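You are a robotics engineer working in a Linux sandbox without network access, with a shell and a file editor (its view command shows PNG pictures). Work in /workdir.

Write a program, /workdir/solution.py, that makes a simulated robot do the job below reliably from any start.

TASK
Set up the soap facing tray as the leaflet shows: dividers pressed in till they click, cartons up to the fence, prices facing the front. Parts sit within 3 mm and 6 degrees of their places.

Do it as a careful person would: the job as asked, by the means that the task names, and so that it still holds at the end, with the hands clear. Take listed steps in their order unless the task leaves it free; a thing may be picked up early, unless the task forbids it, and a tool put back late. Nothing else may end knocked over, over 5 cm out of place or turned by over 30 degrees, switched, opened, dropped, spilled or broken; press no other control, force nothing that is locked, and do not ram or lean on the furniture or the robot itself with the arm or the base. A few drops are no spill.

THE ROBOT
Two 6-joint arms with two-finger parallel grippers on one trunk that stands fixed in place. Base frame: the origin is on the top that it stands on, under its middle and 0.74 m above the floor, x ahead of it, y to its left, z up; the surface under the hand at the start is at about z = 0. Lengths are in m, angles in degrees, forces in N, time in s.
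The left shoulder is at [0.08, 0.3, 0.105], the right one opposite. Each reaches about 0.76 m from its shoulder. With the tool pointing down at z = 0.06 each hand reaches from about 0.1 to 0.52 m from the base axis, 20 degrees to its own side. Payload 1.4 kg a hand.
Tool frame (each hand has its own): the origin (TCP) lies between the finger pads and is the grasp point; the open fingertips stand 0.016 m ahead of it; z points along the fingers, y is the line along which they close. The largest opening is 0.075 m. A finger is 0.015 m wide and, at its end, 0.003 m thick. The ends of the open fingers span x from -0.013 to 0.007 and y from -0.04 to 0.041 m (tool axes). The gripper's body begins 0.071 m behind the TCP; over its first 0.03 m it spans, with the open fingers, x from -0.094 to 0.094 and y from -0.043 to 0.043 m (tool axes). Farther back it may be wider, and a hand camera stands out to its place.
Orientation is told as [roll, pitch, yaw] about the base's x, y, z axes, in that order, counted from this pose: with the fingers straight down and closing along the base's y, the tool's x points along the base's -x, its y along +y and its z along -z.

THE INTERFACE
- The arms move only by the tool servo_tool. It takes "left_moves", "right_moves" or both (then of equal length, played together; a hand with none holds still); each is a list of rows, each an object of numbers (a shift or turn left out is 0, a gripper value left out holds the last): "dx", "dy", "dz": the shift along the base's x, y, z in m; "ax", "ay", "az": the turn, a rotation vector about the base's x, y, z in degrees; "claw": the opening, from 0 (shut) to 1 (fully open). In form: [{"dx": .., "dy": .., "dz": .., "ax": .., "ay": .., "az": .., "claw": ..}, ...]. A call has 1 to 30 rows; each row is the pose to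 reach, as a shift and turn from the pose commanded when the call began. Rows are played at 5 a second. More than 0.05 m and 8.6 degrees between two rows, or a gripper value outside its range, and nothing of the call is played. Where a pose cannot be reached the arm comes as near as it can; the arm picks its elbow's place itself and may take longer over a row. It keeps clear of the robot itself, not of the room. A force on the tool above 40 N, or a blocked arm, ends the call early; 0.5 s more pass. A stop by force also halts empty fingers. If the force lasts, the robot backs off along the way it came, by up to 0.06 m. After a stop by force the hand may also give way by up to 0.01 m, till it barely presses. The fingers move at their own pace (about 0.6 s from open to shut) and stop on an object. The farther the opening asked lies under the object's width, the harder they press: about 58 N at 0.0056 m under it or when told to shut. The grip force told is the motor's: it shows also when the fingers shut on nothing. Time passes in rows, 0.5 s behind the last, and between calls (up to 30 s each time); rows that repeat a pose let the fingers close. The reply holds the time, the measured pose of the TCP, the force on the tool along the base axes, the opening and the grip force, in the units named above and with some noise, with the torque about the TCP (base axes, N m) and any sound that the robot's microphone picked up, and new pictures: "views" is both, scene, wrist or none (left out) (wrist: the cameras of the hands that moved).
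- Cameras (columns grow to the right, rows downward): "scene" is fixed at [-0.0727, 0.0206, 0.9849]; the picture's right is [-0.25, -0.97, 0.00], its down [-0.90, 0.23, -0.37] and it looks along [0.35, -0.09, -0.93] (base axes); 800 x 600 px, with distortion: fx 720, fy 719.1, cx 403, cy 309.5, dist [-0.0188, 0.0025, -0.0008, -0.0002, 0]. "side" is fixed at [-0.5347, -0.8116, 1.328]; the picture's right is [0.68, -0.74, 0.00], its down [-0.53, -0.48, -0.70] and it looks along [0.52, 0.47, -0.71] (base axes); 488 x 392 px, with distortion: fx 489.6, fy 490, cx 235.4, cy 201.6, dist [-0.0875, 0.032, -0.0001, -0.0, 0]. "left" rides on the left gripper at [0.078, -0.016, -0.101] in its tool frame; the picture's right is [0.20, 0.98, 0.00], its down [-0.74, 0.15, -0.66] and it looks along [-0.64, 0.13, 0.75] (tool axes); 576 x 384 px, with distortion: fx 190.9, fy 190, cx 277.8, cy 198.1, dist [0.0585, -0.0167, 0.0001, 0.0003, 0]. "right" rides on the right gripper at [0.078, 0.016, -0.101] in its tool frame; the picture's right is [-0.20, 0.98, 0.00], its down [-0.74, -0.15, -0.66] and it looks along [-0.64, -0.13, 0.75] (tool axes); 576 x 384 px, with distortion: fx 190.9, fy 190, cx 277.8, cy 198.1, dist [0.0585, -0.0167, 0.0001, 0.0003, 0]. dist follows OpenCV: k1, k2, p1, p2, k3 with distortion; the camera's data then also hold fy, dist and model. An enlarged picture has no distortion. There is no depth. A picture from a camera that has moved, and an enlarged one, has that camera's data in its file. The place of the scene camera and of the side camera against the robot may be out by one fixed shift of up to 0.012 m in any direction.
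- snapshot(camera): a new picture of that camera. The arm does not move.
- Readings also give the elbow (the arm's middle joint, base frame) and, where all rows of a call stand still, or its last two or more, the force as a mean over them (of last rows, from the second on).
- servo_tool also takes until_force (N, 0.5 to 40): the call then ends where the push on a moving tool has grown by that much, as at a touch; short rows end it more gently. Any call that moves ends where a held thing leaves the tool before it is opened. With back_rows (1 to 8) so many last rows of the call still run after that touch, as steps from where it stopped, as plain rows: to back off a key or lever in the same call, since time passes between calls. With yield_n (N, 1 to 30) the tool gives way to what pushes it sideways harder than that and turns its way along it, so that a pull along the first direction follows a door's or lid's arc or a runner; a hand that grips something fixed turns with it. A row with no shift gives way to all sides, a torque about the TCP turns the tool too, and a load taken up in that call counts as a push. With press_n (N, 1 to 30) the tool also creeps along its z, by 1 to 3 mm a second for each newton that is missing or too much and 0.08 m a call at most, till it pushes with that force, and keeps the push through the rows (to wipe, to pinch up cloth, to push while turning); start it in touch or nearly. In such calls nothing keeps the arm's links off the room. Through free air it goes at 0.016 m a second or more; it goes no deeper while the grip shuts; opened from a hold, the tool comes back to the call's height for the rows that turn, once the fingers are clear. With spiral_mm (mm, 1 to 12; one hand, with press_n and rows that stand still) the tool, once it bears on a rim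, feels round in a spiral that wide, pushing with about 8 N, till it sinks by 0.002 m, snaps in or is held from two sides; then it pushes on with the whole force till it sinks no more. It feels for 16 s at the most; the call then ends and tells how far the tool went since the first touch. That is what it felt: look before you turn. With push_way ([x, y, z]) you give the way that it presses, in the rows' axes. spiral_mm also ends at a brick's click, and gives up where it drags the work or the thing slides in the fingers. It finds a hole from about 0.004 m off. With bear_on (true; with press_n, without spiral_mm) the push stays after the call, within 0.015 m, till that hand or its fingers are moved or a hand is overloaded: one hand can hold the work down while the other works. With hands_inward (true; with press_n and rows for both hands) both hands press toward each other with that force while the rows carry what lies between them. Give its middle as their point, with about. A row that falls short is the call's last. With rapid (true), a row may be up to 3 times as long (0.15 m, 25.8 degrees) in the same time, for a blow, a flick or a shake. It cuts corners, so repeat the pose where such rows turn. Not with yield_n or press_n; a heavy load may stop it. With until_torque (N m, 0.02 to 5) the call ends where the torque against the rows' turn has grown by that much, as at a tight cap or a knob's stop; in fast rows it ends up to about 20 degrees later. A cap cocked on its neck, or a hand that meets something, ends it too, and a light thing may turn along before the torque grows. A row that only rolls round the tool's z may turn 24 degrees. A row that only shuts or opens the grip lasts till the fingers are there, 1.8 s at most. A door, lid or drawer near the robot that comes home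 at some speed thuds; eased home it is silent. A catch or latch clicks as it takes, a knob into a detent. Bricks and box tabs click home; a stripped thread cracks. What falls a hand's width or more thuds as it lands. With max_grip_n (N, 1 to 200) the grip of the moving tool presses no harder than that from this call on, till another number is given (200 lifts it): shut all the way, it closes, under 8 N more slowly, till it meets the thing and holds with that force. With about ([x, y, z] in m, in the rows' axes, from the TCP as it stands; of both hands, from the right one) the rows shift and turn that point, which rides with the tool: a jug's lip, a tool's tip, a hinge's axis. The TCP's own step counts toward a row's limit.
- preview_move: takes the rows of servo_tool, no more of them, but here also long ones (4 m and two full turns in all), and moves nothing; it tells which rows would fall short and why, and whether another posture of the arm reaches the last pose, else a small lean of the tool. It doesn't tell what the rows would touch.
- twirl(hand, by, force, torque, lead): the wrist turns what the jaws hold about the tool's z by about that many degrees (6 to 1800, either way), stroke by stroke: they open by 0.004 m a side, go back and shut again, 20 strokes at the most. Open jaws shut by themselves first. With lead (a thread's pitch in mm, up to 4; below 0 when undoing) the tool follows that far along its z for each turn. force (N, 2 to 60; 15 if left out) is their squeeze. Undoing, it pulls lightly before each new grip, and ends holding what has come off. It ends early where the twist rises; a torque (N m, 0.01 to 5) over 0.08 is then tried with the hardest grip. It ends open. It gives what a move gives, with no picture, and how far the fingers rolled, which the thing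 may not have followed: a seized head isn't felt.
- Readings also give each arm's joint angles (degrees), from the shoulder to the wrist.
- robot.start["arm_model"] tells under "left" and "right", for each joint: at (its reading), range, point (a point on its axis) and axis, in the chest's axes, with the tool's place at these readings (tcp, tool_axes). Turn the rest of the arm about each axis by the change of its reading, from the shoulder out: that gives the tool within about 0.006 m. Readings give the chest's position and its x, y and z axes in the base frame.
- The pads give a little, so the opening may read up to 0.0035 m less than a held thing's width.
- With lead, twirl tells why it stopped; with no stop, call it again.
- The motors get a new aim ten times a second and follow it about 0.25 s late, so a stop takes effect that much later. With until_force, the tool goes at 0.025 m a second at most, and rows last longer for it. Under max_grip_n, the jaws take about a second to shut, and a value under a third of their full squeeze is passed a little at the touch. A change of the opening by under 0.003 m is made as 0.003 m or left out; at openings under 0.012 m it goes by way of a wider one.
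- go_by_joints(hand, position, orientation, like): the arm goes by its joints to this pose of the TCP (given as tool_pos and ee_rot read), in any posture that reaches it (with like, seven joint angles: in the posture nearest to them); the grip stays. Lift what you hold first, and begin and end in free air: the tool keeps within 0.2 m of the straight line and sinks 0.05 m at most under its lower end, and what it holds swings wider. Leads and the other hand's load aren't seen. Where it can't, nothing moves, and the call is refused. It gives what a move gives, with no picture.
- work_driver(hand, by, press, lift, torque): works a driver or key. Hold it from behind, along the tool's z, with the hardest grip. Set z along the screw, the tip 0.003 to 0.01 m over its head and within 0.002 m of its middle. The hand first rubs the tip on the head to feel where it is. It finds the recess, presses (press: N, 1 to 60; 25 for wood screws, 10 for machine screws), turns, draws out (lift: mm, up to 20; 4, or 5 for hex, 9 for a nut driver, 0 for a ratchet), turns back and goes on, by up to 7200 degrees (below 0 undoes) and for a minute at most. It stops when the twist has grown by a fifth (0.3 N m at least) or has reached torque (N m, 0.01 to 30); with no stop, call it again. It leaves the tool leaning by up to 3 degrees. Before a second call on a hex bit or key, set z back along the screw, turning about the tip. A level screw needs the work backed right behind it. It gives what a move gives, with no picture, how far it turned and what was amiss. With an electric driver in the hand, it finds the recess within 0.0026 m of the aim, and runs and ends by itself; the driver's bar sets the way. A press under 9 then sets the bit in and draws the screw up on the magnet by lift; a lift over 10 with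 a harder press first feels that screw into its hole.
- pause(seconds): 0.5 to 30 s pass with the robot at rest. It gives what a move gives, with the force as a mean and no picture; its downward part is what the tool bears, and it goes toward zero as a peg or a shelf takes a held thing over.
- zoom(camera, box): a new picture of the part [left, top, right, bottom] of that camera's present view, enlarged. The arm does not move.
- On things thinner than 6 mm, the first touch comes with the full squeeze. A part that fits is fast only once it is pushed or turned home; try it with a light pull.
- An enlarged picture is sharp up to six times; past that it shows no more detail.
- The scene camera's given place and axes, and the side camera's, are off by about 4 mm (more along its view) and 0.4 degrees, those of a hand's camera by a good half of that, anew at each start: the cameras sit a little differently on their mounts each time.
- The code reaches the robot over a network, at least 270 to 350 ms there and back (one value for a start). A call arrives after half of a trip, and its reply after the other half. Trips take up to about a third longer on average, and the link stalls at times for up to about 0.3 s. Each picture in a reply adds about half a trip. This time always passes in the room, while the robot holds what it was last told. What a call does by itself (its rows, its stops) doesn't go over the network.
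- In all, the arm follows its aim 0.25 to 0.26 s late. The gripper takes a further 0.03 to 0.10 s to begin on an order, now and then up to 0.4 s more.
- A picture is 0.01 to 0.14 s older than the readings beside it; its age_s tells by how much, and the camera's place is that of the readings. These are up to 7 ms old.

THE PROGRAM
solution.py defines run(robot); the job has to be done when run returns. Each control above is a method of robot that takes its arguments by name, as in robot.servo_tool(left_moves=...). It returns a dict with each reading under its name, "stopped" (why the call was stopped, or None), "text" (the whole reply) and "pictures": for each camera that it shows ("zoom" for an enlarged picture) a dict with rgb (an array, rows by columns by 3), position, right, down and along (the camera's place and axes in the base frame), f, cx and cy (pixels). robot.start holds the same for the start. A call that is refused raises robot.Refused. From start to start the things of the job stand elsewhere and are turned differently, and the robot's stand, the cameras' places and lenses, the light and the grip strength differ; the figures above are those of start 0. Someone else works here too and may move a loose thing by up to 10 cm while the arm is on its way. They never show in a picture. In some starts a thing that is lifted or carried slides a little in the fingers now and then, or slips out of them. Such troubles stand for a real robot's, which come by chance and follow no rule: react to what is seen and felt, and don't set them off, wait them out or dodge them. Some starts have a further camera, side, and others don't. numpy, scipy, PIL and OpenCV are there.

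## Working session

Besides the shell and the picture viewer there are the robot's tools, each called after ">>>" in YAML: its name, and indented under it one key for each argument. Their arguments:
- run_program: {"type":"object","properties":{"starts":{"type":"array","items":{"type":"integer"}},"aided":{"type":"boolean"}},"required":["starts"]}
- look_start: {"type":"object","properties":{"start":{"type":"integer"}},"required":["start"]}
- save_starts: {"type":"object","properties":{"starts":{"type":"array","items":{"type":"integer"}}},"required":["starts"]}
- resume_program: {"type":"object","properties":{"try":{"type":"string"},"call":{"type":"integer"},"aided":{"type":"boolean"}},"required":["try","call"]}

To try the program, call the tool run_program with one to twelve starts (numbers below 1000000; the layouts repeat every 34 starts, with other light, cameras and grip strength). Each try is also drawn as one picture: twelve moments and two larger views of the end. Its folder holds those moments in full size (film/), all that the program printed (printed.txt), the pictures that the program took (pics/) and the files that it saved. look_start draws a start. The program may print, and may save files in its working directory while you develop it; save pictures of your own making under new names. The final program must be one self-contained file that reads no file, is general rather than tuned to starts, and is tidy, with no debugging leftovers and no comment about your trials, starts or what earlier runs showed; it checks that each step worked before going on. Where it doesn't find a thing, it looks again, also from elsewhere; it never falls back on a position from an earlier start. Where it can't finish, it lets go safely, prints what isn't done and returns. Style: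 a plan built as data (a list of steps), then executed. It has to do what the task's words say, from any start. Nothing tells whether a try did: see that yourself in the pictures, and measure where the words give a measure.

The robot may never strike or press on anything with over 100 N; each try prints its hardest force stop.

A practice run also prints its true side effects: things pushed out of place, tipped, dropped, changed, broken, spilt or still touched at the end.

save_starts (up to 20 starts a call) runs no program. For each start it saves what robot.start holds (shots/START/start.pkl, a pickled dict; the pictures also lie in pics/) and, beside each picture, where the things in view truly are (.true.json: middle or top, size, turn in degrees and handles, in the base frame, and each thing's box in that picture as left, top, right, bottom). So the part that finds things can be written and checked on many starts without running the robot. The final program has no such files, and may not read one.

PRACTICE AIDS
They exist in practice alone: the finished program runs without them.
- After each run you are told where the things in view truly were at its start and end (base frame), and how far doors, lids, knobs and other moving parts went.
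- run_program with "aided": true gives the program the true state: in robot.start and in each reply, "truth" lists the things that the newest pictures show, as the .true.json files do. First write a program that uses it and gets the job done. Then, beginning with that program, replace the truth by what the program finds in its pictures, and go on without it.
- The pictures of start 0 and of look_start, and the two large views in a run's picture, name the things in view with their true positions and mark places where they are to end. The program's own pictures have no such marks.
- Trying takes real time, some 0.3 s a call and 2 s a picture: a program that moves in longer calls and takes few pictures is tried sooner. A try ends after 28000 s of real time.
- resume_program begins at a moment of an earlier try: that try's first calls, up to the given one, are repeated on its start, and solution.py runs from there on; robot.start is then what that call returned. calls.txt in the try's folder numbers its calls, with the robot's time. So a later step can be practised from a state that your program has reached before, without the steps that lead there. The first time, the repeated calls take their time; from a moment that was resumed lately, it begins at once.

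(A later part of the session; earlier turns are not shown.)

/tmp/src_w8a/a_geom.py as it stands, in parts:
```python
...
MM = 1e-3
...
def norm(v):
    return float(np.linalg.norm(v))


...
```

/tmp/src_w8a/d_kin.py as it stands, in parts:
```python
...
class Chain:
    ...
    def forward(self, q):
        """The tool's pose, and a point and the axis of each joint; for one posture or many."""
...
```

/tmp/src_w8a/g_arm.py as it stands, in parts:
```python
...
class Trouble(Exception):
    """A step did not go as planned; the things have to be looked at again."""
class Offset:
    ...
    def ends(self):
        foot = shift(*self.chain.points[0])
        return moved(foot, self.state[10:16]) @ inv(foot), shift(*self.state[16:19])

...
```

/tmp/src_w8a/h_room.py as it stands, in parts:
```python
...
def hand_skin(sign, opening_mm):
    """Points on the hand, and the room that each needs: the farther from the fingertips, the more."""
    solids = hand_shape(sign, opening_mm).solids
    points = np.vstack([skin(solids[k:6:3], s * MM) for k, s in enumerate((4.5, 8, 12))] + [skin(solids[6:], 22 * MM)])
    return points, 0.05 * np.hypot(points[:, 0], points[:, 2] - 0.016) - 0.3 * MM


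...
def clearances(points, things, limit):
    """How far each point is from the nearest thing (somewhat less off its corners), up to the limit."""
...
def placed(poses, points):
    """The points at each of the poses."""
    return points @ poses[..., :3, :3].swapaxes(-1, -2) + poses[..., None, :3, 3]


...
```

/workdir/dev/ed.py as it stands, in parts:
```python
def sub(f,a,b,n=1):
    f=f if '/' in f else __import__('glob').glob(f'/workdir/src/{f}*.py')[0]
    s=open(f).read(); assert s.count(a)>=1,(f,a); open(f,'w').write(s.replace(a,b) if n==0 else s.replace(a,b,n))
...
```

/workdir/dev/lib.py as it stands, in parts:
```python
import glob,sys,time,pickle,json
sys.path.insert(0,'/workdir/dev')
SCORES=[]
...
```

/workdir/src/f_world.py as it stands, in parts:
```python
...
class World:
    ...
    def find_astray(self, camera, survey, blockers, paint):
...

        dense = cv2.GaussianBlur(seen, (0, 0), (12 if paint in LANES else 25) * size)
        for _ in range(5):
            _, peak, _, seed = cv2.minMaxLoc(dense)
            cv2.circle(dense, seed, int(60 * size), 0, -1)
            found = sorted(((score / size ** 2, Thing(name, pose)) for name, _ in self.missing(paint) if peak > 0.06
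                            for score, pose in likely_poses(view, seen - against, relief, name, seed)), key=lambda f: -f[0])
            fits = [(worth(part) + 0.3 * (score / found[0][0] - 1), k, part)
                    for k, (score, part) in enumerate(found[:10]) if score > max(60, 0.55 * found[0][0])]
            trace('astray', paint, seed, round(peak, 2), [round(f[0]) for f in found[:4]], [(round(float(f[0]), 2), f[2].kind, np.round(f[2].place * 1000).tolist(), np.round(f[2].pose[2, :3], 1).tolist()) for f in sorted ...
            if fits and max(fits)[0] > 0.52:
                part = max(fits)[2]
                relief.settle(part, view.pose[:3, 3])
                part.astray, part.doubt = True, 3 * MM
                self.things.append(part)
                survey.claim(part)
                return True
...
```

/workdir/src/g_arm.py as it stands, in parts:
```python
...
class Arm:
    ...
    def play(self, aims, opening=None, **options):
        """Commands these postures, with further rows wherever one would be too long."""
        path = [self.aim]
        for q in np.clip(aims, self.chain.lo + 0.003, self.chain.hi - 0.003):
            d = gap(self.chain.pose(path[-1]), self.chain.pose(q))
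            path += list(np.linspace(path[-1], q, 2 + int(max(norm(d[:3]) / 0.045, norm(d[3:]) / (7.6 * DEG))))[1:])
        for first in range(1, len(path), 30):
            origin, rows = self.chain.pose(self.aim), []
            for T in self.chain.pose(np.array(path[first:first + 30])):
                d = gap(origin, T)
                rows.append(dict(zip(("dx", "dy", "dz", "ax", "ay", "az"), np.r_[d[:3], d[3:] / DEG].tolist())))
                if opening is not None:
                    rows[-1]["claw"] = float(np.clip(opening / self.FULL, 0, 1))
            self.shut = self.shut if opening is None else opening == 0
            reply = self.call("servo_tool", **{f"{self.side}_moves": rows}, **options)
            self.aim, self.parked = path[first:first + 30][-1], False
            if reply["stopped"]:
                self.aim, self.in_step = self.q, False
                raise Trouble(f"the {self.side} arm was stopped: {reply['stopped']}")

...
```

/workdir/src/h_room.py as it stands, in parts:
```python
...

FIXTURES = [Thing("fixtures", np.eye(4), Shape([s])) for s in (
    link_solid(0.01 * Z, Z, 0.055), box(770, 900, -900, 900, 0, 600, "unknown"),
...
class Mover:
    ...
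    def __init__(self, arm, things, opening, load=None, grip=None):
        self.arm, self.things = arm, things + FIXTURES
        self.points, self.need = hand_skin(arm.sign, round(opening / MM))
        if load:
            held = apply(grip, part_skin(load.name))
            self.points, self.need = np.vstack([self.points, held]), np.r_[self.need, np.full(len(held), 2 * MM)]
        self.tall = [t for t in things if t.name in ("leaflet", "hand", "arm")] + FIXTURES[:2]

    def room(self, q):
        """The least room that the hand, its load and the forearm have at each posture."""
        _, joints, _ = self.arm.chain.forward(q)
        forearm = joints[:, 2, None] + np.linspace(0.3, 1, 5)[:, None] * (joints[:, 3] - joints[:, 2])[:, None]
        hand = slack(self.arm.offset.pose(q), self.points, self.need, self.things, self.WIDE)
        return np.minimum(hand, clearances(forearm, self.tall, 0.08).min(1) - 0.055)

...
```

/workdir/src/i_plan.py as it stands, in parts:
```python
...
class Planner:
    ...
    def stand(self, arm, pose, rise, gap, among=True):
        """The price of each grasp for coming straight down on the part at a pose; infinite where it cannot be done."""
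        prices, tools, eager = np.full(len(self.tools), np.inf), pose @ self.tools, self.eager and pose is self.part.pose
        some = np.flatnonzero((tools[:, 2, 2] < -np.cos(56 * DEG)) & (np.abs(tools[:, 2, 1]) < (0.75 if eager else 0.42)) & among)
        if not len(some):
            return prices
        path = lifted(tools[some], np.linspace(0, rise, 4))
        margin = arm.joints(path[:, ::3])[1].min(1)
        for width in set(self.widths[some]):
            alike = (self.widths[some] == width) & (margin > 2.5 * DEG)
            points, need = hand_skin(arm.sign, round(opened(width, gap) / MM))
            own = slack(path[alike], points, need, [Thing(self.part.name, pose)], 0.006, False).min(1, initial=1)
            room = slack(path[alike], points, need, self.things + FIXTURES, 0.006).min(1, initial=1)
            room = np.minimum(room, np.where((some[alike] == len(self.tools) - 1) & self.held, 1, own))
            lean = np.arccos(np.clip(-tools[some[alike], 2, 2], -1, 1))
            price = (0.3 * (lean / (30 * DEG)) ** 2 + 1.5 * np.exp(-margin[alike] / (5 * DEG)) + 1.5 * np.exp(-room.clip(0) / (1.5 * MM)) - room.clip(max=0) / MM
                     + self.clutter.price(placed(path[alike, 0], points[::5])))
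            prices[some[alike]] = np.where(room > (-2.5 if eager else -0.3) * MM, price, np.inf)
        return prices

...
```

```bash
cd /workdir && grep -h -i "reach\|short" runs/0*/texts.txt | cut -c1-330 | sed 's/[0-9.]\+/N/g' | sort | uniq -c | sort -rn | head -20; grep -c "" runs/019_start7/texts.txt; grep -h "flips" runs/01[5-9]*/trace.txt | head -60; sed -n 1,200p dev/head.py
```

```text
      1 N servo_tool {'right_moves': N} time_s: N | left_tool_pos: [-N, N, N] | left_ee_rot: [N, -N, N] | left_contact_force: [N, N, N] | left_torque: [N, N, N] | left_gripper_width: N | left_grip_force: N | left_joint angles: [-N, -N, N, N, N, N, -N] | left_elbow: [
      1 N servo_tool {'right_moves': N} time_s: N | left_tool_pos: [-N, N, N] | left_ee_rot: [N, -N, N] | left_contact_force: [N, N, N] | left_torque: [N, N, -N] | left_gripper_width: N | left_grip_force: N | left_joint angles: [-N, -N, N, N, N, N, -N] | left_elbow: 
      1 N servo_tool {'right_moves': N} time_s: N | left_tool_pos: [-N, N, N] | left_ee_rot: [N, -N, N] | left_contact_force: [N, N, N] | left_torque: [-N, N, -N] | left_gripper_width: N | left_grip_force: N | left_joint angles: [-N, -N, N, N, N, N, -N] | left_elbow
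      1 N servo_tool {'right_moves': N} time_s: N | left_tool_pos: [-N, N, N] | left_ee_rot: [N, -N, N] | left_contact_force: [N, N, -N] | left_torque: [N, N, N] | left_gripper_width: N | left_grip_force: N | left_joint angles: [-N, -N, N, N, N, N, -N] | left_elbow:
      1 N servo_tool {'right_moves': N} time_s: N | left_tool_pos: [-N, N, N] | left_ee_rot: [N, -N, N] | left_contact_force: [N, N, -N] | left_torque: [N, N, N] | left_gripper_width: N | left_grip_force: N | left_joint angles: [-N, -N, N, N, N, N, -N] | left_elbow
      1 N servo_tool {'right_moves': N} time_s: N | left_tool_pos: [-N, N, N] | left_ee_rot: [N, -N, N] | left_contact_force: [N, N, -N] | left_torque: [N, N, N] | left_gripper_width: N | left_grip_force: N | left_joint angles: [-N, -N, N, N, N, N, -N] | left_elbo
      1 N servo_tool {'right_moves': N} time_s: N | left_tool_pos: [-N, N, N] | left_ee_rot: [N, -N, N] | left_contact_force: [N, N, -N] | left_torque: [N, N, -N] | left_gripper_width: N | left_grip_force: N | left_joint angles: [-N, -N, N, N, N, N, -N] | left_elb
      1 N servo_tool {'right_moves': N} time_s: N | left_tool_pos: [-N, N, N] | left_ee_rot: [N, -N, N] | left_contact_force: [N, N, -N] | left_torque: [-N, -N, N] | left_gripper_width: N | left_grip_force: N | left_joint angles: [-N, -N, N, N, N, N, -N] | left_elbo
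      1 N servo_tool {'right_moves': N} time_s: N | left_tool_pos: [-N, N, N] | left_ee_rot: [N, -N, N] | left_contact_force: [N, N, -N] | left_torque: [-N, -N, N] | left_gripper_width: N | left_grip_force: N | left_joint angles: [-N, -N, N, N, N, N, -N] | left_el
      1 N servo_tool {'right_moves': N} time_s: N | left_tool_pos: [-N, N, N] | left_ee_rot: [N, -N, N] | left_contact_force: [N, -N, N] | left_torque: [N, N, -N] | left_gripper_width: N | left_grip_force: N | left_joint angles: [-N, -N, N, N, N, N, -N] | left_elbo
      1 N servo_tool {'right_moves': N} time_s: N | left_tool_pos: [-N, N, N] | left_ee_rot: [N, -N, N] | left_contact_force: [N, -N, -N] | left_torque: [N, N, N] | left_gripper_width: N | left_grip_force: N | left_joint angles: [-N, -N, N, N, N, N, -N] | left_elbow
      1 N servo_tool {'right_moves': N} time_s: N | left_tool_pos: [-N, N, N] | left_ee_rot: [N, -N, N] | left_contact_force: [N, -N, -N] | left_torque: [N, -N, -N] | left_gripper_width: N | left_grip_force: N | left_joint angles: [-N, -N, N, N, N, N, -N] | left_elb
      1 N servo_tool {'right_moves': N} time_s: N | left_tool_pos: [-N, N, N] | left_ee_rot: [N, -N, N] | left_contact_force: [-N, N, -N] | left_torque: [-N, -N, -N] | left_gripper_width: N | left_grip_force: N | left_joint angles: [-N, -N, N, N, N, N, -N] | left_e
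      1 N servo_tool {'right_moves': N} time_s: N | left_tool_pos: [-N, N, N] | left_ee_rot: [N, -N, N] | left_contact_force: [-N, -N, N] | left_torque: [N, N, N] | left_gripper_width: N | left_grip_force: N | left_joint angles: [-N, -N, N, N, N, N, -N] | left_elbo
      1 N servo_tool {'right_moves': N} time_s: N | left_tool_pos: [-N, N, N] | left_ee_rot: [N, -N, N] | left_contact_force: [-N, -N, -N] | left_torque: [N, -N, N] | left_gripper_width: N | left_grip_force: N | left_joint angles: [-N, -N, N, N, N, N, -N] | left_el
      1 N servo_tool {'left_moves': N} time_s: N | left_tool_pos: [N, N, N] | left_ee_rot: [N, -N, -N] | left_contact_force: [N, N, N] | left_torque: [-N, N, -N] | left_gripper_width: N | left_grip_force: N | left_joint angles: [-N, -N, N, N, N, N, -N] | left_elbow: [
136
[50]    flips divider [0.96 0.6 ]
[50]    flips divider [0.61 0.82]
[50]    flips divider [0.67 0.61]
[50]    flips divider [0.66 0.64]
[50]    flips divider [0.72 0.65]
[50]    flips divider [0.7  0.62]
[50]    flips divider [0.83 0.83]
[50]    flips divider [0.78 0.96]
[102]    flips sled [0.98]
[102]    flips sled [0.62]
[102]    flips sled [0.53]
[102]    flips sled [1.02]
[102]    flips sled [0.75]
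[102]    flips sled [1.]
[102]    flips sled [0.88]
[102]    flips sled [0.79]
[300]    flips fence [0.05]
[300]    flips fence [0.04]
[300]    flips fence [0.05]
[301]    flips fence [0.74]
[301]    flips fence [0.88]
[304]    flips fence [1.]
[305]    flips fence [1.]
[307]    flips fence [0.95]
[414]    flips yellow ticket [1.01 0.99 0.98 0.92]
[414]    flips yellow ticket [0.59 0.98 0.99 0.66]
[414]    flips yellow ticket [0.89 0.87 0.88 0.86]
[414]    flips yellow ticket [0.95 0.97 0.98 0.87]
[414]    flips yellow ticket [1.01 0.95 0.88 0.99]
[414]    flips yellow ticket [0.67 0.94 0.9  0.87]
[414]    flips yellow ticket [0.98 0.68 0.94 0.91]
[414]    flips yellow ticket [0.94 0.69 0.94 0.89]
[417]    flips yellow ticket [0.88 0.65 0.56 0.78]
[486]    flips green carton [0.41 0.48]
[486]    flips green carton [0.95 0.68]
[486]    flips green carton [0.64 0.47]
[486]    flips green carton [0.7  0.53]
[486]    flips green carton [0.52 0.39]
[486]    flips green carton [0.68 0.93]
[486]    flips green carton [0.66 0.68]
[486]    flips green carton [0.28 0.31]
[129]    flips sled [0.89]
[129]    flips sled [0.75]
[129]    flips sled [0.63]
[129]    flips sled [0.45]
[129]    flips sled [0.49]
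[129]    flips sled [0.41]
[129]    flips sled [0.6]
[129]    flips sled [0.54]
[132]    flips sled [0.82]
[133]    flips sled [0.77]
[135]    flips sled [0.72]
[189]    flips fence [0.03]
[190]    flips fence [0.64]
[191]    flips fence [0.03]
[192]    flips fence [0.81]
[192]    flips fence [0.05]
[192]    flips fence [0.04]
[192]    flips fence [0.06]
[192]    flips fence [0.85]
import pickle as _pk, time as _tm, os as _os
SCORES=[]; _N=[0,0]; _TRUTH=[[]]; _T0=_tm.time()
np.set_printoptions(linewidth=200,suppress=True)
def trace(*a):
    with open('trace.txt','a') as f: print(f'[{_N[0]}]',*a,file=f)
def logcall(name,args,reply):
    _N[0]+=1
    if reply.get('truth'):
        _TRUTH[0]=reply['truth']; _os.makedirs('cases',exist_ok=True); _pk.dump(reply['truth'],open(f'cases/{_N[0]}.truth','wb'))
    with open('texts.txt','a') as f: print(_N[0],name,{k:(v if not k.endswith('moves') else len(v)) for k,v in args.items()},reply['text'].replace('\n',' | '),file=f)
    if 'heard' in reply['text']: trace('HEARD',reply['text'].partition('heard:')[2].split('\n')[0])
    if reply['stopped']: trace('STOPPED',reply['stopped'])
def _overlay(view,things,chosen,im=None,col=(0,255,0)):
    im=view.rgb[...,::-1].copy() if im is None else im
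    for u in Edges(view,things,chosen,pitch=3).uv: im[int(round(u[1])),int(round(u[0]))]=col
    return im
def _truth_error(rig,part):
    T=_TRUTH[0]
    if isinstance(T,dict): T=T.get('things',T)
    try:
        tr=[t for t in T if 'base' in t['name']]
        c=[t for t in T if t['name'].split()[-1]==part.kind]
        if not tr or not c: return ''
        P=shift(*tr[0]['centre'][:2],0)@turn(Z,tr[0]['yaw']*DEG)
        mine=apply(inv(rig.tray.pose),part.place)
        yaw=turn(Z,heading(rig.tray.pose[:3,0])); P=shift(*tr[0]['centre'][:2],0)@yaw
        t=min(c,key=lambda t:norm(apply(inv(P),t['centre'])-mine))
        true=apply(inv(P),t['centre'])
        return f" true {np.round(true*1000,1)} tilt {t['tilt']} est-true {np.round((mine-true)*1000,1)}" if norm(mine-true)<0.03 else ''
    except Exception as e: return repr(e)
def loglook(rig,arm,view,things,fit,seen):
    _os.makedirs('looks',exist_ok=True); cv2.imwrite(f'looks/{_N[0]:04d}.jpg',_overlay(view,things,fit.chosen),[cv2.IMWRITE_JPEG_QUALITY,92,cv2.IMWRITE_JPEG_SAMPLING_FACTOR,cv2.IMWRITE_JPEG_SAMPLING_FACTOR_444])
    k=(1e3,)*3+(57.3,)*3; main=fit.chosen[-1]
    trace('look',arm.side[0],'OK' if seen else 'FAILED',' '.join(f'{t.kind[:3]}:{fit.share(t):.2f}/{fit.count.get(t,0)}' for t in fit.chosen),'hand',np.round(fit.freedoms[-1].change*k,1),*(['grip' if arm.load else 'part',np.round(fit.freedoms[-2].change*k,1)] if len(fit.freedoms)>1 else []),_truth_error(rig,main))
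_OFF=[0]
_ARMKEYS='q aim mount ahead behind opening parked in_step shut unsure grip first_grip force torque'.split()
def _state(J):
    T=J.world.things; ix=lambda t: T.index(t) if t in T else None
    return dict(things=[(t.name,t.pose,t.doubt,t.astray) for t in T],eye=J.eye.pose,steps=J.steps,fast=J.world.fast,groups=J.world.groups,tried=[(J.arms.index(a),k,p) for a,k,p in J.tried],
        arms=[dict({k:getattr(a,k) for k in _ARMKEYS},load=ix(a.load),leg=a.leg and (a.leg.tool,a.leg.width,a.leg.depth),offset=(a.offset.state,a.offset.cover,a.offset.last)) for a in J.arms])
def save_state(J):
    _os.makedirs('states',exist_ok=True)
    if not _os.path.exists('states/start.pkl'): _pk.dump(dict(J.robot.start),open('states/start.pkl','wb'))
    _pk.dump(dict(_state(J),clutter=(J.clutter.height.astype(np.float32),J.clutter.away),backdrop=J.world.backdrop and {k:v.astype(np.float16) for k,v in J.world.backdrop.items()}),open(f'states/{_N[0]}.pkl','wb'))
def save_case(J,arm,target,doubt,zoom):
    if _OFF[0]: return
    _os.makedirs('cases',exist_ok=True)
    _pk.dump(dict(_state(J),arm=J.arms.index(arm),target=target and J.world.things.index(target),doubt=doubt,zoom=zoom),open(f'cases/{_N[0]+1}.pkl','wb'))
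class _Shim:
    def __init__(self,robot,start): self.__dict__.update(robot=robot,start=start)
    def __getattr__(self,k): return getattr(self.robot,k)
def load_state(robot,run,call,kind='states'):
    d=f'/workdir/runs/{run}/states'; S=_pk.load(open(f'{d}/../{kind}/{call}.pkl','rb')); J=Job(_Shim(robot,_pk.load(open(f'{d}/start.pkl','rb'))))
    T=J.world.things=[Thing(*t[:2]) for t in S['things']]; J.eye.pose=S['eye']; J.clutter.height,J.clutter.away=S.get('clutter',(J.clutter.height,J.clutter.away)); J.S=S; J.world.backdrop={k:v.astype(np.float32) for k,v in (S.get('backdrop') or {}).items()}; J.steps=S['steps']; J.world.fast=S['fast']; J.world.groups=S['groups']; J.tried=[(J.arms[a],k,p) for a,k,p in S['tried']]
    for t,s in zip(T,S['things']): t.doubt=s[2]; t.astray=len(s)>3 and s[3]
    for a,D in zip(J.arms,S['arms']):
        for k in _ARMKEYS: setattr(a,k,D.get(k,False))
        a.load=None if D['load'] is None else T[D['load']]; a.offset.state,a.offset.cover,a.offset.last=D['offset']; a.leg=D['leg'] and Leg(a,a.load,*D['leg'])
    _N[0]=call
    return J
def seat_error(world,part):
    class R: tray=world.named('tray')[0] if world.named('tray') else None
    return _truth_error(R,part) if R.tray and part is not R.tray else ''
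```

```bash
cd /workdir && grep -h -i "reach\|short" runs/0*/texts.txt | sed 's/.*chest axes: [^|]*|//' | cut -c1-400 | sed 's/[0-9.]\+/N/g' | sort | uniq -c | sort -rn | head; grep -h -i "reach" runs/019_start7/texts.txt | head -2 | cut -c1-1500; grep -h -B1 -A1 "flips.*\(divider\|carton\|ticket\)" runs/01[1-9]*/trace.txt | grep -A2 -B2 "look" | grep "flips" | head -40
```

```text
     12  stops so far: N, the hardest at N N
      2 N servo_tool {'right_moves': N} time_s: N | left_tool_pos: [-N, N, N] | left_ee_rot: [N, -N, N] | left_contact_force: [N, N, -N] | left_torque: [N, N, N] | left_gripper_width: N | left_grip_force: N | left_joint angles: [-N, -N, N, N, N, N, -N] | left_elbow: [N, N, N] | right_tool_pos: [N, -N, N] 
      1 N servo_tool {'right_moves': N} time_s: N | left_tool_pos: [-N, N, N] | left_ee_rot: [N, -N, N] | left_contact_force: [N, N, -N] | left_torque: [N, N, -N] | left_gripper_width: N | left_grip_force: N | left_joint angles: [-N, -N, N, N, N, N, -N] | left_elbow: [N, N, N] | right_tool_pos: [N, -N, N
      1 N servo_tool {'left_moves': N} time_s: N | left_tool_pos: [N, N, N] | left_ee_rot: [N, -N, -N] | left_contact_force: [N, N, N] | left_torque: [-N, N, -N] | left_gripper_width: N | left_grip_force: N | left_joint angles: [-N, -N, N, N, N, N, -N] | left_elbow: [-N, N, N] | left hand out of reach, approached as far as t
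532 servo_tool {'right_moves': 7} time_s: 1084.4 | left_tool_pos: [-0.0064, 0.5453, 0.2452] | left_ee_rot: [0.2, -28.4, 104.7] | left_contact_force: [0.6, 0.0, -1.9] | left_torque: [0.07, 0.05, 0.02] | left_gripper_width: 0.0751 | left_grip_force: 0.1 | left_joint angles: [-105.1, -14.3, 0.0, 90.6, 75.3, 90.0, -0.3] | left_elbow: [0.0721, 0.2559, 0.361] | right_tool_pos: [0.1582, -0.3505, 0.0848] | right_ee_rot: [-1.8, 10.3, -12.1] | right_contact_force: [-0.2, -0.3, 1.2] | right_torque: [0.0, 0.07, -0.05] | right_gripper_width: 0.0677 | right_grip_force: 0.1 | right_joint angles: [-19.6, -16.4, 0.0, 130.4, 75.9, 93.1, -7.4] | right_elbow: [0.009, -0.282, 0.3581] | right hand out of reach, approached as far as the arm can: row 3 (row 3: the arm would meet the robot's body; short by 0.009 m and 0.0 degrees) | right joints allow a turn about the tool's z of: [100.0, -80.0] | chest position: [-0.0, -0.0, 0.1049] | chest axes: [[1.0, 0.0, 0.0], [0.0, 1.0, 0.0], [0.0, 0.0, 1.0]]
534 servo_tool {'right_moves': 10} time_s: 1089.5 | left_tool_pos: [-0.0064, 0.5453, 0.2454] | left_ee_rot: [0.1, -28.5, 104.8] | left_contact_force: [1.3, 0.3, -0.6] | left_torque: [0.03, 0.06, 0.02] | left_gripper_width: 0.0751 | left_grip_force: 0.1 | left_joint angles: [-105.1, -14.3, 0.0, 90.6, 75.3, 90.0, -0.3] | left_elbow: [0.0721, 0.2559, 0.361] | right_tool_pos: [0.157, -0.3504, 0.0872] | right_ee_rot: [-1.8, 10.1, -11.5] | right_contact_force: [-0.4, -1.1, 1.1] | right_torque: [0.02, 0.02, 0.04] | right_gripper_width: 0.0677 | right_grip_force: 0.0 | right_joint angles: [-19.6, -16.9, 0.0, 130.2, 76.5, 93.2, -7.9] | right_elbow: [0.006, -0.2811, 0.3581] | right hand out of reach, approached as far as the arm can: row 8 (row 8: the arm would meet the robot's body; short by 0.004 m and 0.0 degrees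) | right joints allow a turn about the tool's z of: [80.0, -80.0] | chest position: [-0.0, -0.0, 0.1049] | chest axes: [[1.0, 0.0, 0.0], [0.0, 1.0, 0.0], [0.0, 0.0, 1.0]]
[417]    flips yellow ticket [0.88 0.65 0.56 0.78]
[227]    flips yellow carton [0.66 0.65]
[228]    flips yellow carton [0.87 0.67]
[230]    flips yellow carton [0.96 0.61]
[521]    flips yellow ticket [0.05 0.03 0.01 0.  ]
[536]    flips yellow ticket [0.82 0.33 0.26 0.59]
[537]    flips yellow ticket [0.86 0.44 0.31 0.59]
[539]    flips yellow ticket [0.75 0.44 0.38 0.62]
[580]    flips yellow ticket [0.05 0.08 0.04 0.  ]
[599]    flips yellow ticket [0.08 0.   0.   0.06]
[619]    flips yellow ticket [0.05 0.05 0.03 0.  ]
[644]    flips yellow ticket [0.06 0.04 0.04 0.04]
[680]    flips yellow ticket [0.07 0.   0.05 0.05]
[691]    flips yellow ticket [0.32 0.3  0.27 0.27]
[520]    flips yellow ticket [0.06 0.   0.03 0.05]
[567]    flips pink carton [0.62 0.66]
```

```bash
cd /workdir && grep -i -c "out of reach" runs/0*/texts.txt | grep -v ":0"; grep -h -i "left hand out of reach" runs/0*/texts.txt | cut -c1-1200; grep -h "stops so far" runs/0*/texts.txt | sed 's/.*right_elbow[^|]*|//' | cut -c1-500 | head -12
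```

```text
runs/013_start8/texts.txt:1
runs/019_start7/texts.txt:15
151 servo_tool {'left_moves': 7} time_s: 275.8 | left_tool_pos: [0.201, 0.3225, 0.0508] | left_ee_rot: [0.6, -20.9, -31.7] | left_contact_force: [0.1, 0.8, 1.7] | left_torque: [-0.04, 0.07, -0.04] | left_gripper_width: 0.022 | left_grip_force: 0.0 | left_joint angles: [-13.8, -38.1, 0.0, 146.3, 56.4, 75.6, -43.5] | left_elbow: [-0.079, 0.266, 0.313] | left hand out of reach, approached as far as the arm can: row 6 (row 6: the arm would meet the robot's body; short by 0.004 m and 0.0 degrees) | right_tool_pos: [-0.0034, -0.5382, 0.2505] | right_ee_rot: [-0.5, -30.0, -104.8] | right_contact_force: [0.5, 0.0, 0.4] | right_torque: [-0.06, 0.01, -0.04] | right_gripper_width: 0.075 | right_grip_force: 0.1 | right_joint angles: [-104.5, -16.7, 0.0, 91.3, 75.3, 90.7, 0.3] | right_elbow: [0.0741, -0.246, 0.358] | left joints allow a turn about the tool's z of: [60.0, 0.0] | chest position: [-0.0001, 0.0001, 0.1051] | chest axes: [[1.0, 0.0, 0.0], [0.0, 1.0, 0.0], [0.0, 0.0, 1.0]]
 left joints allow a turn about the tool's z of: [160.0, -80.0] | chest position: [-0.0, -0.0001, 0.1051] | chest axes: [[1.0, 0.0, 0.0], [0.0, 1.0, 0.0], [0.0, 0.0, 1.0]] | stops so far: 1 | stopped in row 5 (left hand): the arm was blocked; the commanded pose is now the measured one
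 right joints allow a turn about the tool's z of: [0.0, 0.0] | chest position: [0.0001, 0.0001, 0.1049] | chest axes: [[1.0, 0.0002, 0.0], [-0.0002, 1.0, 0.0], [0.0, 0.0, 1.0]] | stops so far: 1, the hardest at 42 N | stopped in row 11 (right hand): the force on the tool passed its limit at 42 N (the readings are from after the stop); the commanded pose is now the measured one
 right joints allow a turn about the tool's z of: [110.0, -60.0] | chest position: [-0.0, -0.0, 0.1049] | chest axes: [[1.0, 0.0, 0.0], [0.0, 1.0, 0.0], [0.0, 0.0, 1.0]] | stops so far: 1, the hardest at 42 N
 right joints allow a turn about the tool's z of: [160.0, -80.0] | chest position: [-0.0, -0.0, 0.1049] | chest axes: [[1.0, 0.0, 0.0], [0.0, 1.0, 0.0], [0.0, 0.0, 1.0]] | stops so far: 1, the hardest at 42 N
 chest position: [-0.0, -0.0, 0.1049] | chest axes: [[1.0, 0.0, 0.0], [0.0, 1.0, 0.0], [0.0, 0.0, 1.0]] | stops so far: 1, the hardest at 42 N
 right joints allow a turn about the tool's z of: [120.0, -130.0] | chest position: [-0.0, -0.0, 0.1049] | chest axes: [[1.0, 0.0, 0.0], [0.0, 1.0, 0.0], [0.0, 0.0, 1.0]] | stops so far: 1, the hardest at 42 N
 right joints allow a turn about the tool's z of: [230.0, -30.0] | chest position: [-0.0, -0.0, 0.1049] | chest axes: [[1.0, 0.0, 0.0], [0.0, 1.0, 0.0], [0.0, 0.0, 1.0]] | stops so far: 1, the hardest at 42 N
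 right joints allow a turn about the tool's z of: [220.0, -20.0] | chest position: [-0.0, -0.0, 0.1049] | chest axes: [[1.0, 0.0, 0.0], [0.0, 1.0, 0.0], [0.0, 0.0, 1.0]] | stops so far: 1, the hardest at 42 N
 right joints allow a turn about the tool's z of: [80.0, -10.0] | chest position: [-0.0, -0.0, 0.1049] | chest axes: [[1.0, 0.0, 0.0], [0.0, 1.0, 0.0], [0.0, 0.0, 1.0]] | stops so far: 1, the hardest at 42 N
 right joints allow a turn about the tool's z of: [50.0, 0.0] | chest position: [-0.0, -0.0, 0.1049] | chest axes: [[1.0, 0.0, 0.0], [0.0, 1.0, 0.0], [0.0, 0.0, 1.0]] | stops so far: 1, the hardest at 42 N
 right joints allow a turn about the tool's z of: [50.0, 0.0] | chest position: [-0.0, -0.0, 0.1049] | chest axes: [[1.0, 0.0, 0.0], [0.0, 1.0, 0.0], [0.0, 0.0, 1.0]] | stops so far: 1, the hardest at 42 N
 right joints allow a turn about the tool's z of: [50.0, 0.0] | chest position: [-0.0, -0.0, 0.1049] | chest axes: [[1.0, 0.0, 0.0], [0.0, 1.0, 0.0], [0.0, 0.0, 1.0]] | stops so far: 1, the hardest at 42 N
```

```bash
cd /workdir && cp -r src /tmp/src_w9a && cat > /tmp/p.py <<'EOF'
import sys; sys.path.insert(0,'/workdir/dev')
from ed import *
sub('g_','''            if reply["stopped"]:
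                self.aim, self.in_step = self.q, False
                raise Trouble(f"the {self.side} arm was stopped: {reply['stopped']}")''','''            if reply["stopped"] or "out of reach" in reply["text"]:
                self.aim, self.in_step = self.q, False
                raise Trouble(f"the {self.side} arm was stopped: {reply['stopped'] or 'the pose is out of its reach'}")''')
sub('h_','''FIXTURES = [''','''def own_room(arm, q, points):
    """For each posture: how much farther the hand's points are from its own shoulder and upper arm than the robot insists on."""
    tool, joints, _ = arm.chain.forward(q)
    points, shoulder = placed(tool, points), joints[..., 1, None, :]
    rooms = []
    for end, least in ((shoulder * (1, 1, 0), 0.048), (joints[..., 2, None, :], 0.037)):
        link = end - shoulder
        along = (((points - shoulder) * link).sum(-1, keepdims=True) / (link ** 2).sum(-1, keepdims=True)).clip(0, 1)
        rooms.append(np.linalg.norm(points - shoulder - along * link, axis=-1).min(-1) - least)
    return np.minimum(*rooms)


FIXTURES = [''')
sub('h_','''        self.points, self.need = hand_skin(arm.sign, round(opening / MM))
        if load:''','''        self.points, self.need = hand_skin(arm.sign, round(opening / MM))
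        self.bulk = self.points[self.points[:, 2] < -0.04]
        if load:''')
sub('h_','''        return np.minimum(hand, clearances(forearm, self.tall, 0.08).min(1) - 0.055)''','''        return np.min([hand, clearances(forearm, self.tall, 0.08).min(1) - 0.055, own_room(self.arm, q, self.bulk) + 0.006], axis=0)''')
sub('i_','''        margin = arm.joints(path[:, ::3])[1].min(1)
''','''        ends, margin = arm.joints(path[:, ::3])
        margin = margin.min(1)
''')
sub('i_','''            room = np.minimum(room, np.where((some[alike] == len(self.tools) - 1) & self.held, 1, own))
''','''            room = np.min([room, np.where((some[alike] == len(self.tools) - 1) & self.held, 1, own),
                           own_room(arm, ends[alike], points[points[:, 2] < -0.04]).min(1, initial=1) / 4], axis=0)
''')
sub('f_','score > max(60, 0.55 * found[0][0])','score > max(130, 0.55 * found[0][0])')
EOF
python /tmp/p.py; sed -n 1,94p src/d_kin.py; grep -n "def hand_shape" -A22 src/b_models.py; cat dev/t_route.py; grep -h "^\[[0-9]*\] astray" runs/01*/trace.txt | cut -c1-170 | awk '{print}' | grep -v "\[\] \[\]" | head -50
```

```text
# ---------------------------------------------------------------- arm geometry

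TOOL_DOWN = np.diag([-1.0, 1.0, -1.0])


def signed_angle(a, b, axis):
    return np.arctan2(cross(a, b) @ axis, b @ a - (a @ axis) * (b @ axis))


def turns(axis, angles):
    """Rotation matrices about one axis."""
    K, angles = cross(np.eye(3), axis), np.asarray(angles)[..., None, None]
    return np.eye(3) + np.sin(angles) * K + (1 - np.cos(angles)) * (K @ K)


class Chain:
    """An arm's joints: a turntable, three parallel pitch joints, and a wrist of two crossing joints."""

    def __init__(self, start, side):
        model = start["arm_model"][side]
        chest = frame(np.array(start["chest axes"], float).T, start["chest position"])
        self.used = [k for k, (lo, hi) in enumerate(model["range"]) if hi > lo]
        self.at = np.array(model["at"])[self.used] * DEG
        self.lo, self.hi = np.array(model["range"])[self.used].T * DEG
        self.points = apply(chest, np.array(model["point"])[self.used])
        self.axes = unit(np.array(model["axis"])[self.used] @ chest[:3, :3].T)
        u, _, vt = np.linalg.svd(np.array(model["tool_axes"], float).T)
        self.tool = chest @ frame(u @ vt, model["tcp"])
        self.ahead = unit(cross(self.axes[1], Z))
        wrist = self.points[5] + self.axes[5] * ((self.points[4] - self.points[5]) @ self.axes[5])
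        self.wrist = apply(inv(self.tool), wrist)
        self.flat = [complex((p - self.points[0]) @ self.ahead, p[2]) for p in (*self.points[1:4], wrist)]
        straight = self.at[2] + np.angle((self.flat[2] - self.flat[1]) / (self.flat[1] - self.flat[0]))
        self.least, self.most = self.lo.copy(), self.hi.copy()
        self.least[2], self.least[4], self.most[4] = straight + 10 * DEG, 15 * DEG, 165 * DEG

    def forward(self, q):
        """The tool's pose, and a point and the axis of each joint; for one posture or many."""
        q = np.asarray(q)
        R, p, points, axes = np.broadcast_to(np.eye(3), q.shape[:-1] + (3, 3)), np.zeros(q.shape[:-1] + (3,)), [], []
        for k, (point, axis) in enumerate(zip(self.points, self.axes)):
            points.append(R @ point + p)
            axes.append(R @ axis)
            R = R @ turns(axis, q[..., k] - self.at[k])
            p = points[-1] - R @ point
        T = np.zeros(q.shape[:-1] + (4, 4))
        T[..., :3, :3], T[..., :3, 3], T[..., 3, 3] = R, p, 1
        return T @ self.tool, np.stack(points, -2), np.stack(axes, -2)

    def pose(self, q):
        return self.forward(q)[0]

    def jacobian(self, q):
        T, points, axes = self.forward(q)
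        return np.c_[cross(axes, T[:3, 3] - points), axes].T

    def solve(self, T):
        """The joint angles for tool poses, with the elbow up. Out of reach, the arm is straight."""
        wrist = T[..., :3, :3] @ self.wrist + T[..., :3, 3] - self.points[0] * (1, 1, 0)
        swing = wrap(np.arctan2(wrist[..., 1], wrist[..., 0]) - heading(self.ahead))
        R = turns(Z, -swing) @ T[..., :3, :3]
        side, z0 = self.axes[1], self.tool[:3, 2]
        pitch = signed_angle(z0, R[..., 2], side)
        shoulder, elbow, knuckle, centre = self.flat
        reach = np.hypot(wrist[..., 0], wrist[..., 1]) + 1j * wrist[..., 2] + (knuckle - centre) * np.exp(-1j * pitch) - shoulder
        a, b, d = abs(elbow - shoulder), abs(knuckle - elbow), np.abs(reach)
        upper = a * reach / d * np.exp(1j * np.arccos(np.clip((a * a + d * d - b * b) / (2 * a * d), -1, 1)))
        first, second = -np.angle(upper / (elbow - shoulder)), -np.angle((reach - upper) / (knuckle - elbow))
        R = turns(side, -pitch) @ R
        lean = signed_angle(z0, R[..., 2], self.axes[4])
        roll = signed_angle(self.tool[:3, 0], (turns(self.axes[4], -lean) @ R)[..., 0], self.axes[5])
        q = self.at + np.stack([swing * self.axes[0, 2], first, second - first, pitch - second, lean, roll], -1)
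        middle = (self.lo + self.hi) / 2
        return middle + wrap(q - middle)

    def margin(self, q):
        """How far the nearest joint is from the end of its useful range."""
        return np.minimum(q - self.least, self.most - q).min(-1)


def link_solid(a, b, radius):
    """An eight-sided bar from a to b."""
    along = unit(b - a)
    side = unit(cross(along, Z + 0.01 * X))
    ring = [radius * (np.cos(t) * side + np.sin(t) * cross(along, side)) for t in np.arange(8) * np.pi / 4]
    return Solid([(p + r) / MM for p in (a - 0.7 * radius * along, b + 0.7 * radius * along) for r in ring], "unknown", False)


def arm_shape(chain, q):
    """The arm's links, from its foot to its wrist, in the base frame."""
    _, points, _ = chain.forward(q)
    bends = [points[0] * (1, 1, 0), *points[1:4]]
    return Shape([link_solid(a, b, r) for a, b, r in zip(bends, bends[1:], (0.06, 0.055, 0.055))])
111:def hand_shape(sign, opening_mm):
112-    opening = opening_mm * MM
113-    return Shape([s for side in SIDES for s in finger_solids(side, opening, 1)] + body_solids(-16 * sign, opening))
from fake import *
run,call,*step=sys.argv[1].split(); J=offline(run,int(call),robot=Replay); step=J.next_step(); print(step)
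t0=time.time()
try: J.route(step)
except Trouble as t: print(t)
print(round(time.time()-t0),'s')
[50] astray white (397, 378) 0.55 [2046, 2045, 2031, 2024] [(0.96, 'divider', [380.0, 23.0, 25.0], [0.9, -0.0, -0.4]), (0.94, 'divider', [380.0, 23.0, 23.0], [-0.9, 0.0, 
[102] astray blue (472, 509) 0.42 [2083, 2069, 2034, 2033] [(1.01, 'sled', [456.0, 314.0, 28.0], [-0.0, 0.0, 1.0]), (0.99, 'sled', [455.0, 313.0, 30.0], [-0.0, 0.0, 1.0])
[301] astray red (356, 410) 0.48 [5117, 4728, 4602, 3761] [(0.8, 'fence', [496.0, -28.0, 20.0], [0.0, 1.0, -0.0]), (0.66, 'fence', [496.0, -28.0, 19.0], [-0.0, 1.0, 0.2])
[414] astray yellow (388, 430) 0.7 [775, 773, 772, 771] [(1.01, 'ticket', [473.0, 83.0, 4.0], [0.0, -1.0, 0.0]), (1.01, 'ticket', [473.0, 83.0, 9.0], [0.1, 1.0, 0.0]), (0
[486] astray green (362, 267) 0.89 [1328, 1327, 1291, 1279] [(0.95, 'carton', [263.0, -185.0, 35.0], [0.0, -0.0, 1.0]), (0.89, 'carton', [263.0, -185.0, 35.0], [-0.0, 0.0
[129] astray blue (338, 236) 0.44 [2089, 2068, 2032, 1895] [(0.89, 'sled', [377.0, 47.0, 37.0], [-0.0, -0.0, 1.0]), (0.75, 'sled', [385.0, 48.0, 18.0], [0.1, 0.6, -0.8]),
[192] astray red (378, 189) 0.44 [3157, 3101, 3061, 3057] [(0.83, 'fence', [477.0, -3.0, 9.0], [-0.1, 1.0, -0.1]), (0.8, 'fence', [470.0, -0.0, 27.0], [0.0, -0.9, -0.4]),
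[224] astray white (389, 220) 0.21 [424, 421, 332, 319] [(0.41, 'divider', [400.0, -31.0, 59.0], [-0.2, -0.9, -0.4]), (0.24, 'divider', [402.0, -38.0, 57.0], [0.1, -0.9, 
[224] astray yellow (385, 224) 0.88 [1858, 1854, 1842, 1833] [(0.7, 'carton', [405.0, -42.0, 40.0], [0.2, -1.0, -0.1]), (0.64, 'carton', [407.0, -43.0, 34.0], [0.2, 1.0, 
[19] astray blue (699, 340) 0.18 [686] [(0.18, 'sled', [614.0, 463.0, 46.0], [0.8, -0.5, 0.2])]
[513] astray yellow (433, 175) 0.94 [1717, 1711, 1711, 1705] [(0.25, 'ticket', [526.0, 256.0, 26.0], [-0.9, 0.5, 0.1]), (0.23, 'ticket', [522.0, 257.0, 30.0], [0.9, 0.4, 
[514] astray yellow (260, 183) 0.93 [1712, 1705, 1704, 1682] [(0.31, 'ticket', [507.0, 489.0, 26.0], [-0.8, 0.6, -0.0]), (0.26, 'ticket', [510.0, 495.0, 28.0], [0.4, 0.3,
[515] astray yellow (214, 198) 0.86 [1158, 1149, 1143, 1141] [(0.23, 'ticket', [493.0, 574.0, 27.0], [-0.8, 0.3, -0.6]), (0.23, 'ticket', [497.0, 578.0, 22.0], [-0.8, 0.6
[519] astray yellow (400, 122) 0.22 [329, 315, 312, 304] [(0.61, 'ticket', [580.0, -381.0, 21.0], [0.2, -0.2, 1.0]), (0.59, 'ticket', [594.0, -382.0, 11.0], [-0.1, -1.0, 
[527] astray yellow (362, 257) 0.36 [398, 364, 361, 326] [(0.79, 'ticket', [513.0, -380.0, 74.0], [0.0, 1.0, -0.0]), (0.77, 'ticket', [510.0, -382.0, 78.0], [0.1, 1.0, -0
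[557] astray yellow (434, 176) 0.94 [1726, 1719, 1706, 1689] [(0.26, 'ticket', [525.0, 256.0, 28.0], [0.9, 0.4, 0.3]), (0.25, 'ticket', [524.0, 256.0, 28.0], [-0.9, 0.5, 
[558] astray yellow (261, 179) 0.93 [1716, 1708, 1703, 1703] [(0.35, 'ticket', [505.0, 488.0, 23.0], [0.8, 0.6, 0.1]), (0.3, 'ticket', [504.0, 488.0, 23.0], [-0.7, 0.6, 0
[559] astray yellow (215, 197) 0.88 [1244, 1242, 1242, 1239] [(0.26, 'ticket', [499.0, 574.0, 20.0], [-0.2, 0.3, 0.9]), (0.23, 'ticket', [498.0, 574.0, 15.0], [-0.0, 0.0,
[563] astray yellow (385, 135) 0.23 [303, 296, 295, 293] [(0.63, 'ticket', [578.0, -381.0, 21.0], [0.2, -0.0, 1.0]), (0.56, 'ticket', [580.0, -381.0, 21.0], [0.2, 0.2, -1
[567] astray yellow (577, 198) 0.21 [7, 6, 5] []
[572] astray yellow (432, 173) 0.94 [1733, 1714, 1705, 1693] [(0.25, 'ticket', [528.0, 255.0, 25.0], [0.9, 0.5, -0.1]), (0.24, 'ticket', [527.0, 255.0, 26.0], [0.9, 0.4, 
[573] astray yellow (260, 178) 0.93 [1752, 1737, 1725, 1719] [(0.29, 'ticket', [509.0, 489.0, 19.0], [0.8, 0.6, 0.0]), (0.28, 'ticket', [511.0, 491.0, 23.0], [1.0, 0.3, -
[574] astray yellow (214, 194) 0.89 [1348, 1347, 1344, 1341] [(0.19, 'ticket', [501.0, 577.0, 18.0], [0.1, 0.2, 1.0]), (0.19, 'ticket', [496.0, 569.0, 22.0], [-0.4, 0.6, 
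[578] astray yellow (386, 133) 0.22 [308, 297, 292, 292] [(0.6, 'ticket', [581.0, -380.0, 18.0], [0.3, 0.0, 1.0]), (0.57, 'ticket', [581.0, -381.0, 20.0], [-0.2, -0.2, -1
[591] astray yellow (431, 175) 0.93 [1710, 1708, 1703, 1701] [(0.27, 'ticket', [527.0, 256.0, 25.0], [0.9, 0.4, -0.1]), (0.23, 'ticket', [526.0, 256.0, 26.0], [0.9, 0.3, 
[592] astray yellow (258, 182) 0.93 [1719, 1715, 1711, 1706] [(0.36, 'ticket', [504.0, 487.0, 24.0], [-0.8, 0.6, 0.0]), (0.31, 'ticket', [507.0, 489.0, 21.0], [0.8, 0.6, 
[593] astray yellow (213, 198) 0.86 [1190, 1182, 1179, 1175] [(0.29, 'ticket', [495.0, 569.0, 22.0], [0.2, 0.2, 1.0]), (0.2, 'ticket', [492.0, 564.0, 27.0], [0.5, 0.3, -0
[597] astray yellow (393, 126) 0.23 [335, 334, 334, 332] [(0.62, 'ticket', [591.0, -381.0, 12.0], [-0.1, -1.0, -0.2]), (0.6, 'ticket', [579.0, -380.0, 20.0], [0.3, 0.0, -
[603] astray yellow (455, 249) 0.32 [279, 277, 270, 262] [(0.82, 'ticket', [554.0, -400.0, 15.0], [-0.0, -0.0, 1.0]), (0.61, 'ticket', [553.0, -417.0, 26.0], [0.5, 0.6, 0
[611] astray yellow (433, 174) 0.94 [1722, 1698, 1698, 1696] [(0.24, 'ticket', [528.0, 255.0, 25.0], [0.9, 0.5, -0.1]), (0.21, 'ticket', [528.0, 255.0, 25.0], [0.8, 0.5, 
[612] astray yellow (260, 179) 0.93 [1735, 1723, 1695, 1694] [(0.33, 'ticket', [508.0, 489.0, 21.0], [0.8, 0.6, 0.1]), (0.27, 'ticket', [513.0, 503.0, 25.0], [0.4, 0.4, -
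[613] astray yellow (214, 196) 0.87 [1243, 1240, 1240, 1237] [(0.23, 'ticket', [494.0, 568.0, 26.0], [-0.3, 0.3, 0.9]), (0.2, 'ticket', [501.0, 570.0, 16.0], [-0.1, -0.2,
[617] astray yellow (396, 124) 0.25 [327, 327, 324, 318] [(0.65, 'ticket', [578.0, -380.0, 22.0], [0.2, -0.0, 1.0]), (0.47, 'ticket', [604.0, -383.0, 6.0], [-0.0, -1.0, 0
[625] astray yellow (357, 247) 0.36 [374, 346, 339, 313] [(0.6, 'ticket', [558.0, -370.0, 26.0], [-0.6, 0.5, 0.6]), (0.6, 'ticket', [561.0, -369.0, 22.0], [0.2, 0.5, 0.8]
[636] astray yellow (431, 172) 0.94 [1735, 1720, 1713, 1706] [(0.24, 'ticket', [527.0, 255.0, 25.0], [0.9, 0.5, -0.2]), (0.18, 'ticket', [525.0, 256.0, 28.0], [-0.9, 0.5,
[637] astray yellow (259, 181) 0.92 [1684, 1679, 1675, 1662] [(0.27, 'ticket', [513.0, 499.0, 26.0], [0.3, 0.4, 0.9]), (0.26, 'ticket', [515.0, 502.0, 23.0], [-0.1, 0.5, 
[638] astray yellow (213, 195) 0.85 [1122, 1122, 1119, 1117] [(0.22, 'ticket', [501.0, 567.0, 22.0], [-0.2, 0.4, -0.9]), (0.21, 'ticket', [497.0, 575.0, 15.0], [0.0, -0.1
[642] astray yellow (396, 126) 0.26 [372, 367, 360, 358] [(0.64, 'ticket', [591.0, -381.0, 14.0], [-0.1, -1.0, -0.2]), (0.55, 'ticket', [585.0, -381.0, 21.0], [0.1, 0.4, 
[649] astray yellow (449, 255) 0.35 [302, 300, 293, 292] [(0.8, 'ticket', [553.0, -398.0, 15.0], [-0.0, -0.0, 1.0]), (0.62, 'ticket', [553.0, -420.0, 23.0], [0.6, 0.6, 0.
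[658] astray yellow (432, 172) 0.94 [1736, 1727, 1718, 1704] [(0.25, 'ticket', [528.0, 256.0, 25.0], [-0.9, 0.4, 0.1]), (0.23, 'ticket', [524.0, 257.0, 29.0], [0.9, 0.4, 
[659] astray yellow (256, 176) 0.93 [1753, 1751, 1740, 1731] [(0.31, 'ticket', [506.0, 490.0, 21.0], [0.8, 0.5, 0.1]), (0.27, 'ticket', [503.0, 488.0, 24.0], [-0.8, 0.6, 
[660] astray yellow (210, 194) 0.88 [1253, 1252, 1251, 1246] [(0.31, 'ticket', [498.0, 572.0, 18.0], [0.1, 0.2, 1.0]), (0.25, 'ticket', [493.0, 566.0, 25.0], [-0.4, 0.4, 
[664] astray yellow (400, 123) 0.28 [396, 395, 392, 390] [(0.65, 'ticket', [583.0, -382.0, 21.0], [-0.2, -0.2, -1.0]), (0.62, 'ticket', [597.0, -382.0, 10.0], [-0.1, -1.0
[672] astray yellow (432, 172) 0.93 [1724, 1721, 1702, 1686] [(0.22, 'ticket', [525.0, 256.0, 28.0], [0.9, 0.4, 0.2]), (0.16, 'ticket', [521.0, 245.0, 25.0], [-0.7, 0.3, 
[673] astray yellow (260, 181) 0.93 [1678, 1668, 1665, 1663] [(0.29, 'ticket', [514.0, 501.0, 24.0], [-0.2, 0.5, 0.8]), (0.29, 'ticket', [507.0, 488.0, 26.0], [-1.0, 0.3,
[674] astray yellow (214, 195) 0.85 [1126, 1124, 1124, 1123] [(0.21, 'ticket', [494.0, 574.0, 27.0], [-0.7, 0.3, -0.6]), (0.19, 'ticket', [493.0, 565.0, 27.0], [-0.4, 0.3
[678] astray yellow (388, 132) 0.29 [347, 343, 341, 339] [(0.68, 'ticket', [592.0, -381.0, 11.0], [-0.1, -1.0, -0.3]), (0.53, 'ticket', [605.0, -382.0, 4.0], [-0.0, -1.0,
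[685] astray yellow (471, 245) 0.35 [352, 351, 335, 334] [(0.8, 'ticket', [557.0, -402.0, 15.0], [-0.0, -0.0, 1.0]), (0.68, 'ticket', [559.0, -412.0, 23.0], [0.5, 0.6, 0.
[696] astray yellow (404, 245) 0.33 [290, 276, 267, 265] [(0.83, 'ticket', [561.0, -377.0, 6.0], [0.0, 1.0, -0.1]), (0.67, 'ticket', [557.0, -388.0, 26.0], [0.5, 0.6, 0.6
[704] astray yellow (432, 172) 0.94 [1731, 1715, 1705, 1695] [(0.25, 'ticket', [526.0, 256.0, 26.0], [0.9, 0.5, -0.1]), (0.15, 'ticket', [524.0, 256.0, 28.0], [-0.9, 0.3,
```

```bash
cd /workdir && grep -n "class Thing" -A22 src/a_geom.py && grep -n "carton" -B1 -A6 src/b_models.py | head -50
```

```text
140:class Thing:
141-    """A shape somewhere, with the doubt about its place. It is `astray` if it may lie any way up, or lean."""
142-
143-    def __init__(self, name, pose, shape=None):
144-        self.name, self.pose, self.shape, self.doubt = name, pose, shape or SHAPES[name], 1.6 * MM
145-        self.astray = False
146-
147-    @property
148-    def place(self):
149-        return self.pose[:3, 3]
150-
151-    @property
152-    def kind(self):
153-        return self.name.split()[-1]
154-
155-    @property
156-    def corners(self):
157-        return apply(self.pose, self.shape.corners)
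158-
159-
160-def corners_of(things):
161-    return np.vstack([t.corners for t in things])
53-
54:def carton_shape(paint):
55-    """A box with a white band and a wave on its broad faces, and a bar code low on its narrow ones."""
56-    def band(z0, z1, ink):
57-        return box(-24.9, 24.9, -15.05, 15.05, z0, z1, ink, ink != "unknown")
58-
59-    return Shape([box(-25, 25, -15, 15, -36, 36, paint), band(-10, 14.4, "label"), band(-21.6, -19, "label"), band(-19, -14, "unknown"),
60-                  box(-25.05, 25.05, -12.8, 12.8, -21, -17.3, "label"), box(-25.05, 25.05, -14, 14, -34.5, -21, "unknown", False)])
--
87-    **{f"{paint} ticket": ticket_shape(paint) for paint in LANES},
88:    **{f"{paint} carton": carton_shape(paint) for paint in LANES}}
89-
90-
91-def finger_solids(side, opening, bulk):
92-    """Three slabs, from the tip up. With bulk 1 they enclose the finger, with 0 they follow its outline."""
93-    levels = ((16, 5.5, -6, 0, 2.85, 3), (-8, 6.3, -24.7 - 5 * bulk, 0.05, 6.2, 7.5),
94-              (-32, 8, -45.7 - 8 * bulk, 2.3, 14, 17), (-50, 8, -73 - 22 * bulk, 3, 21.6, 32))
```

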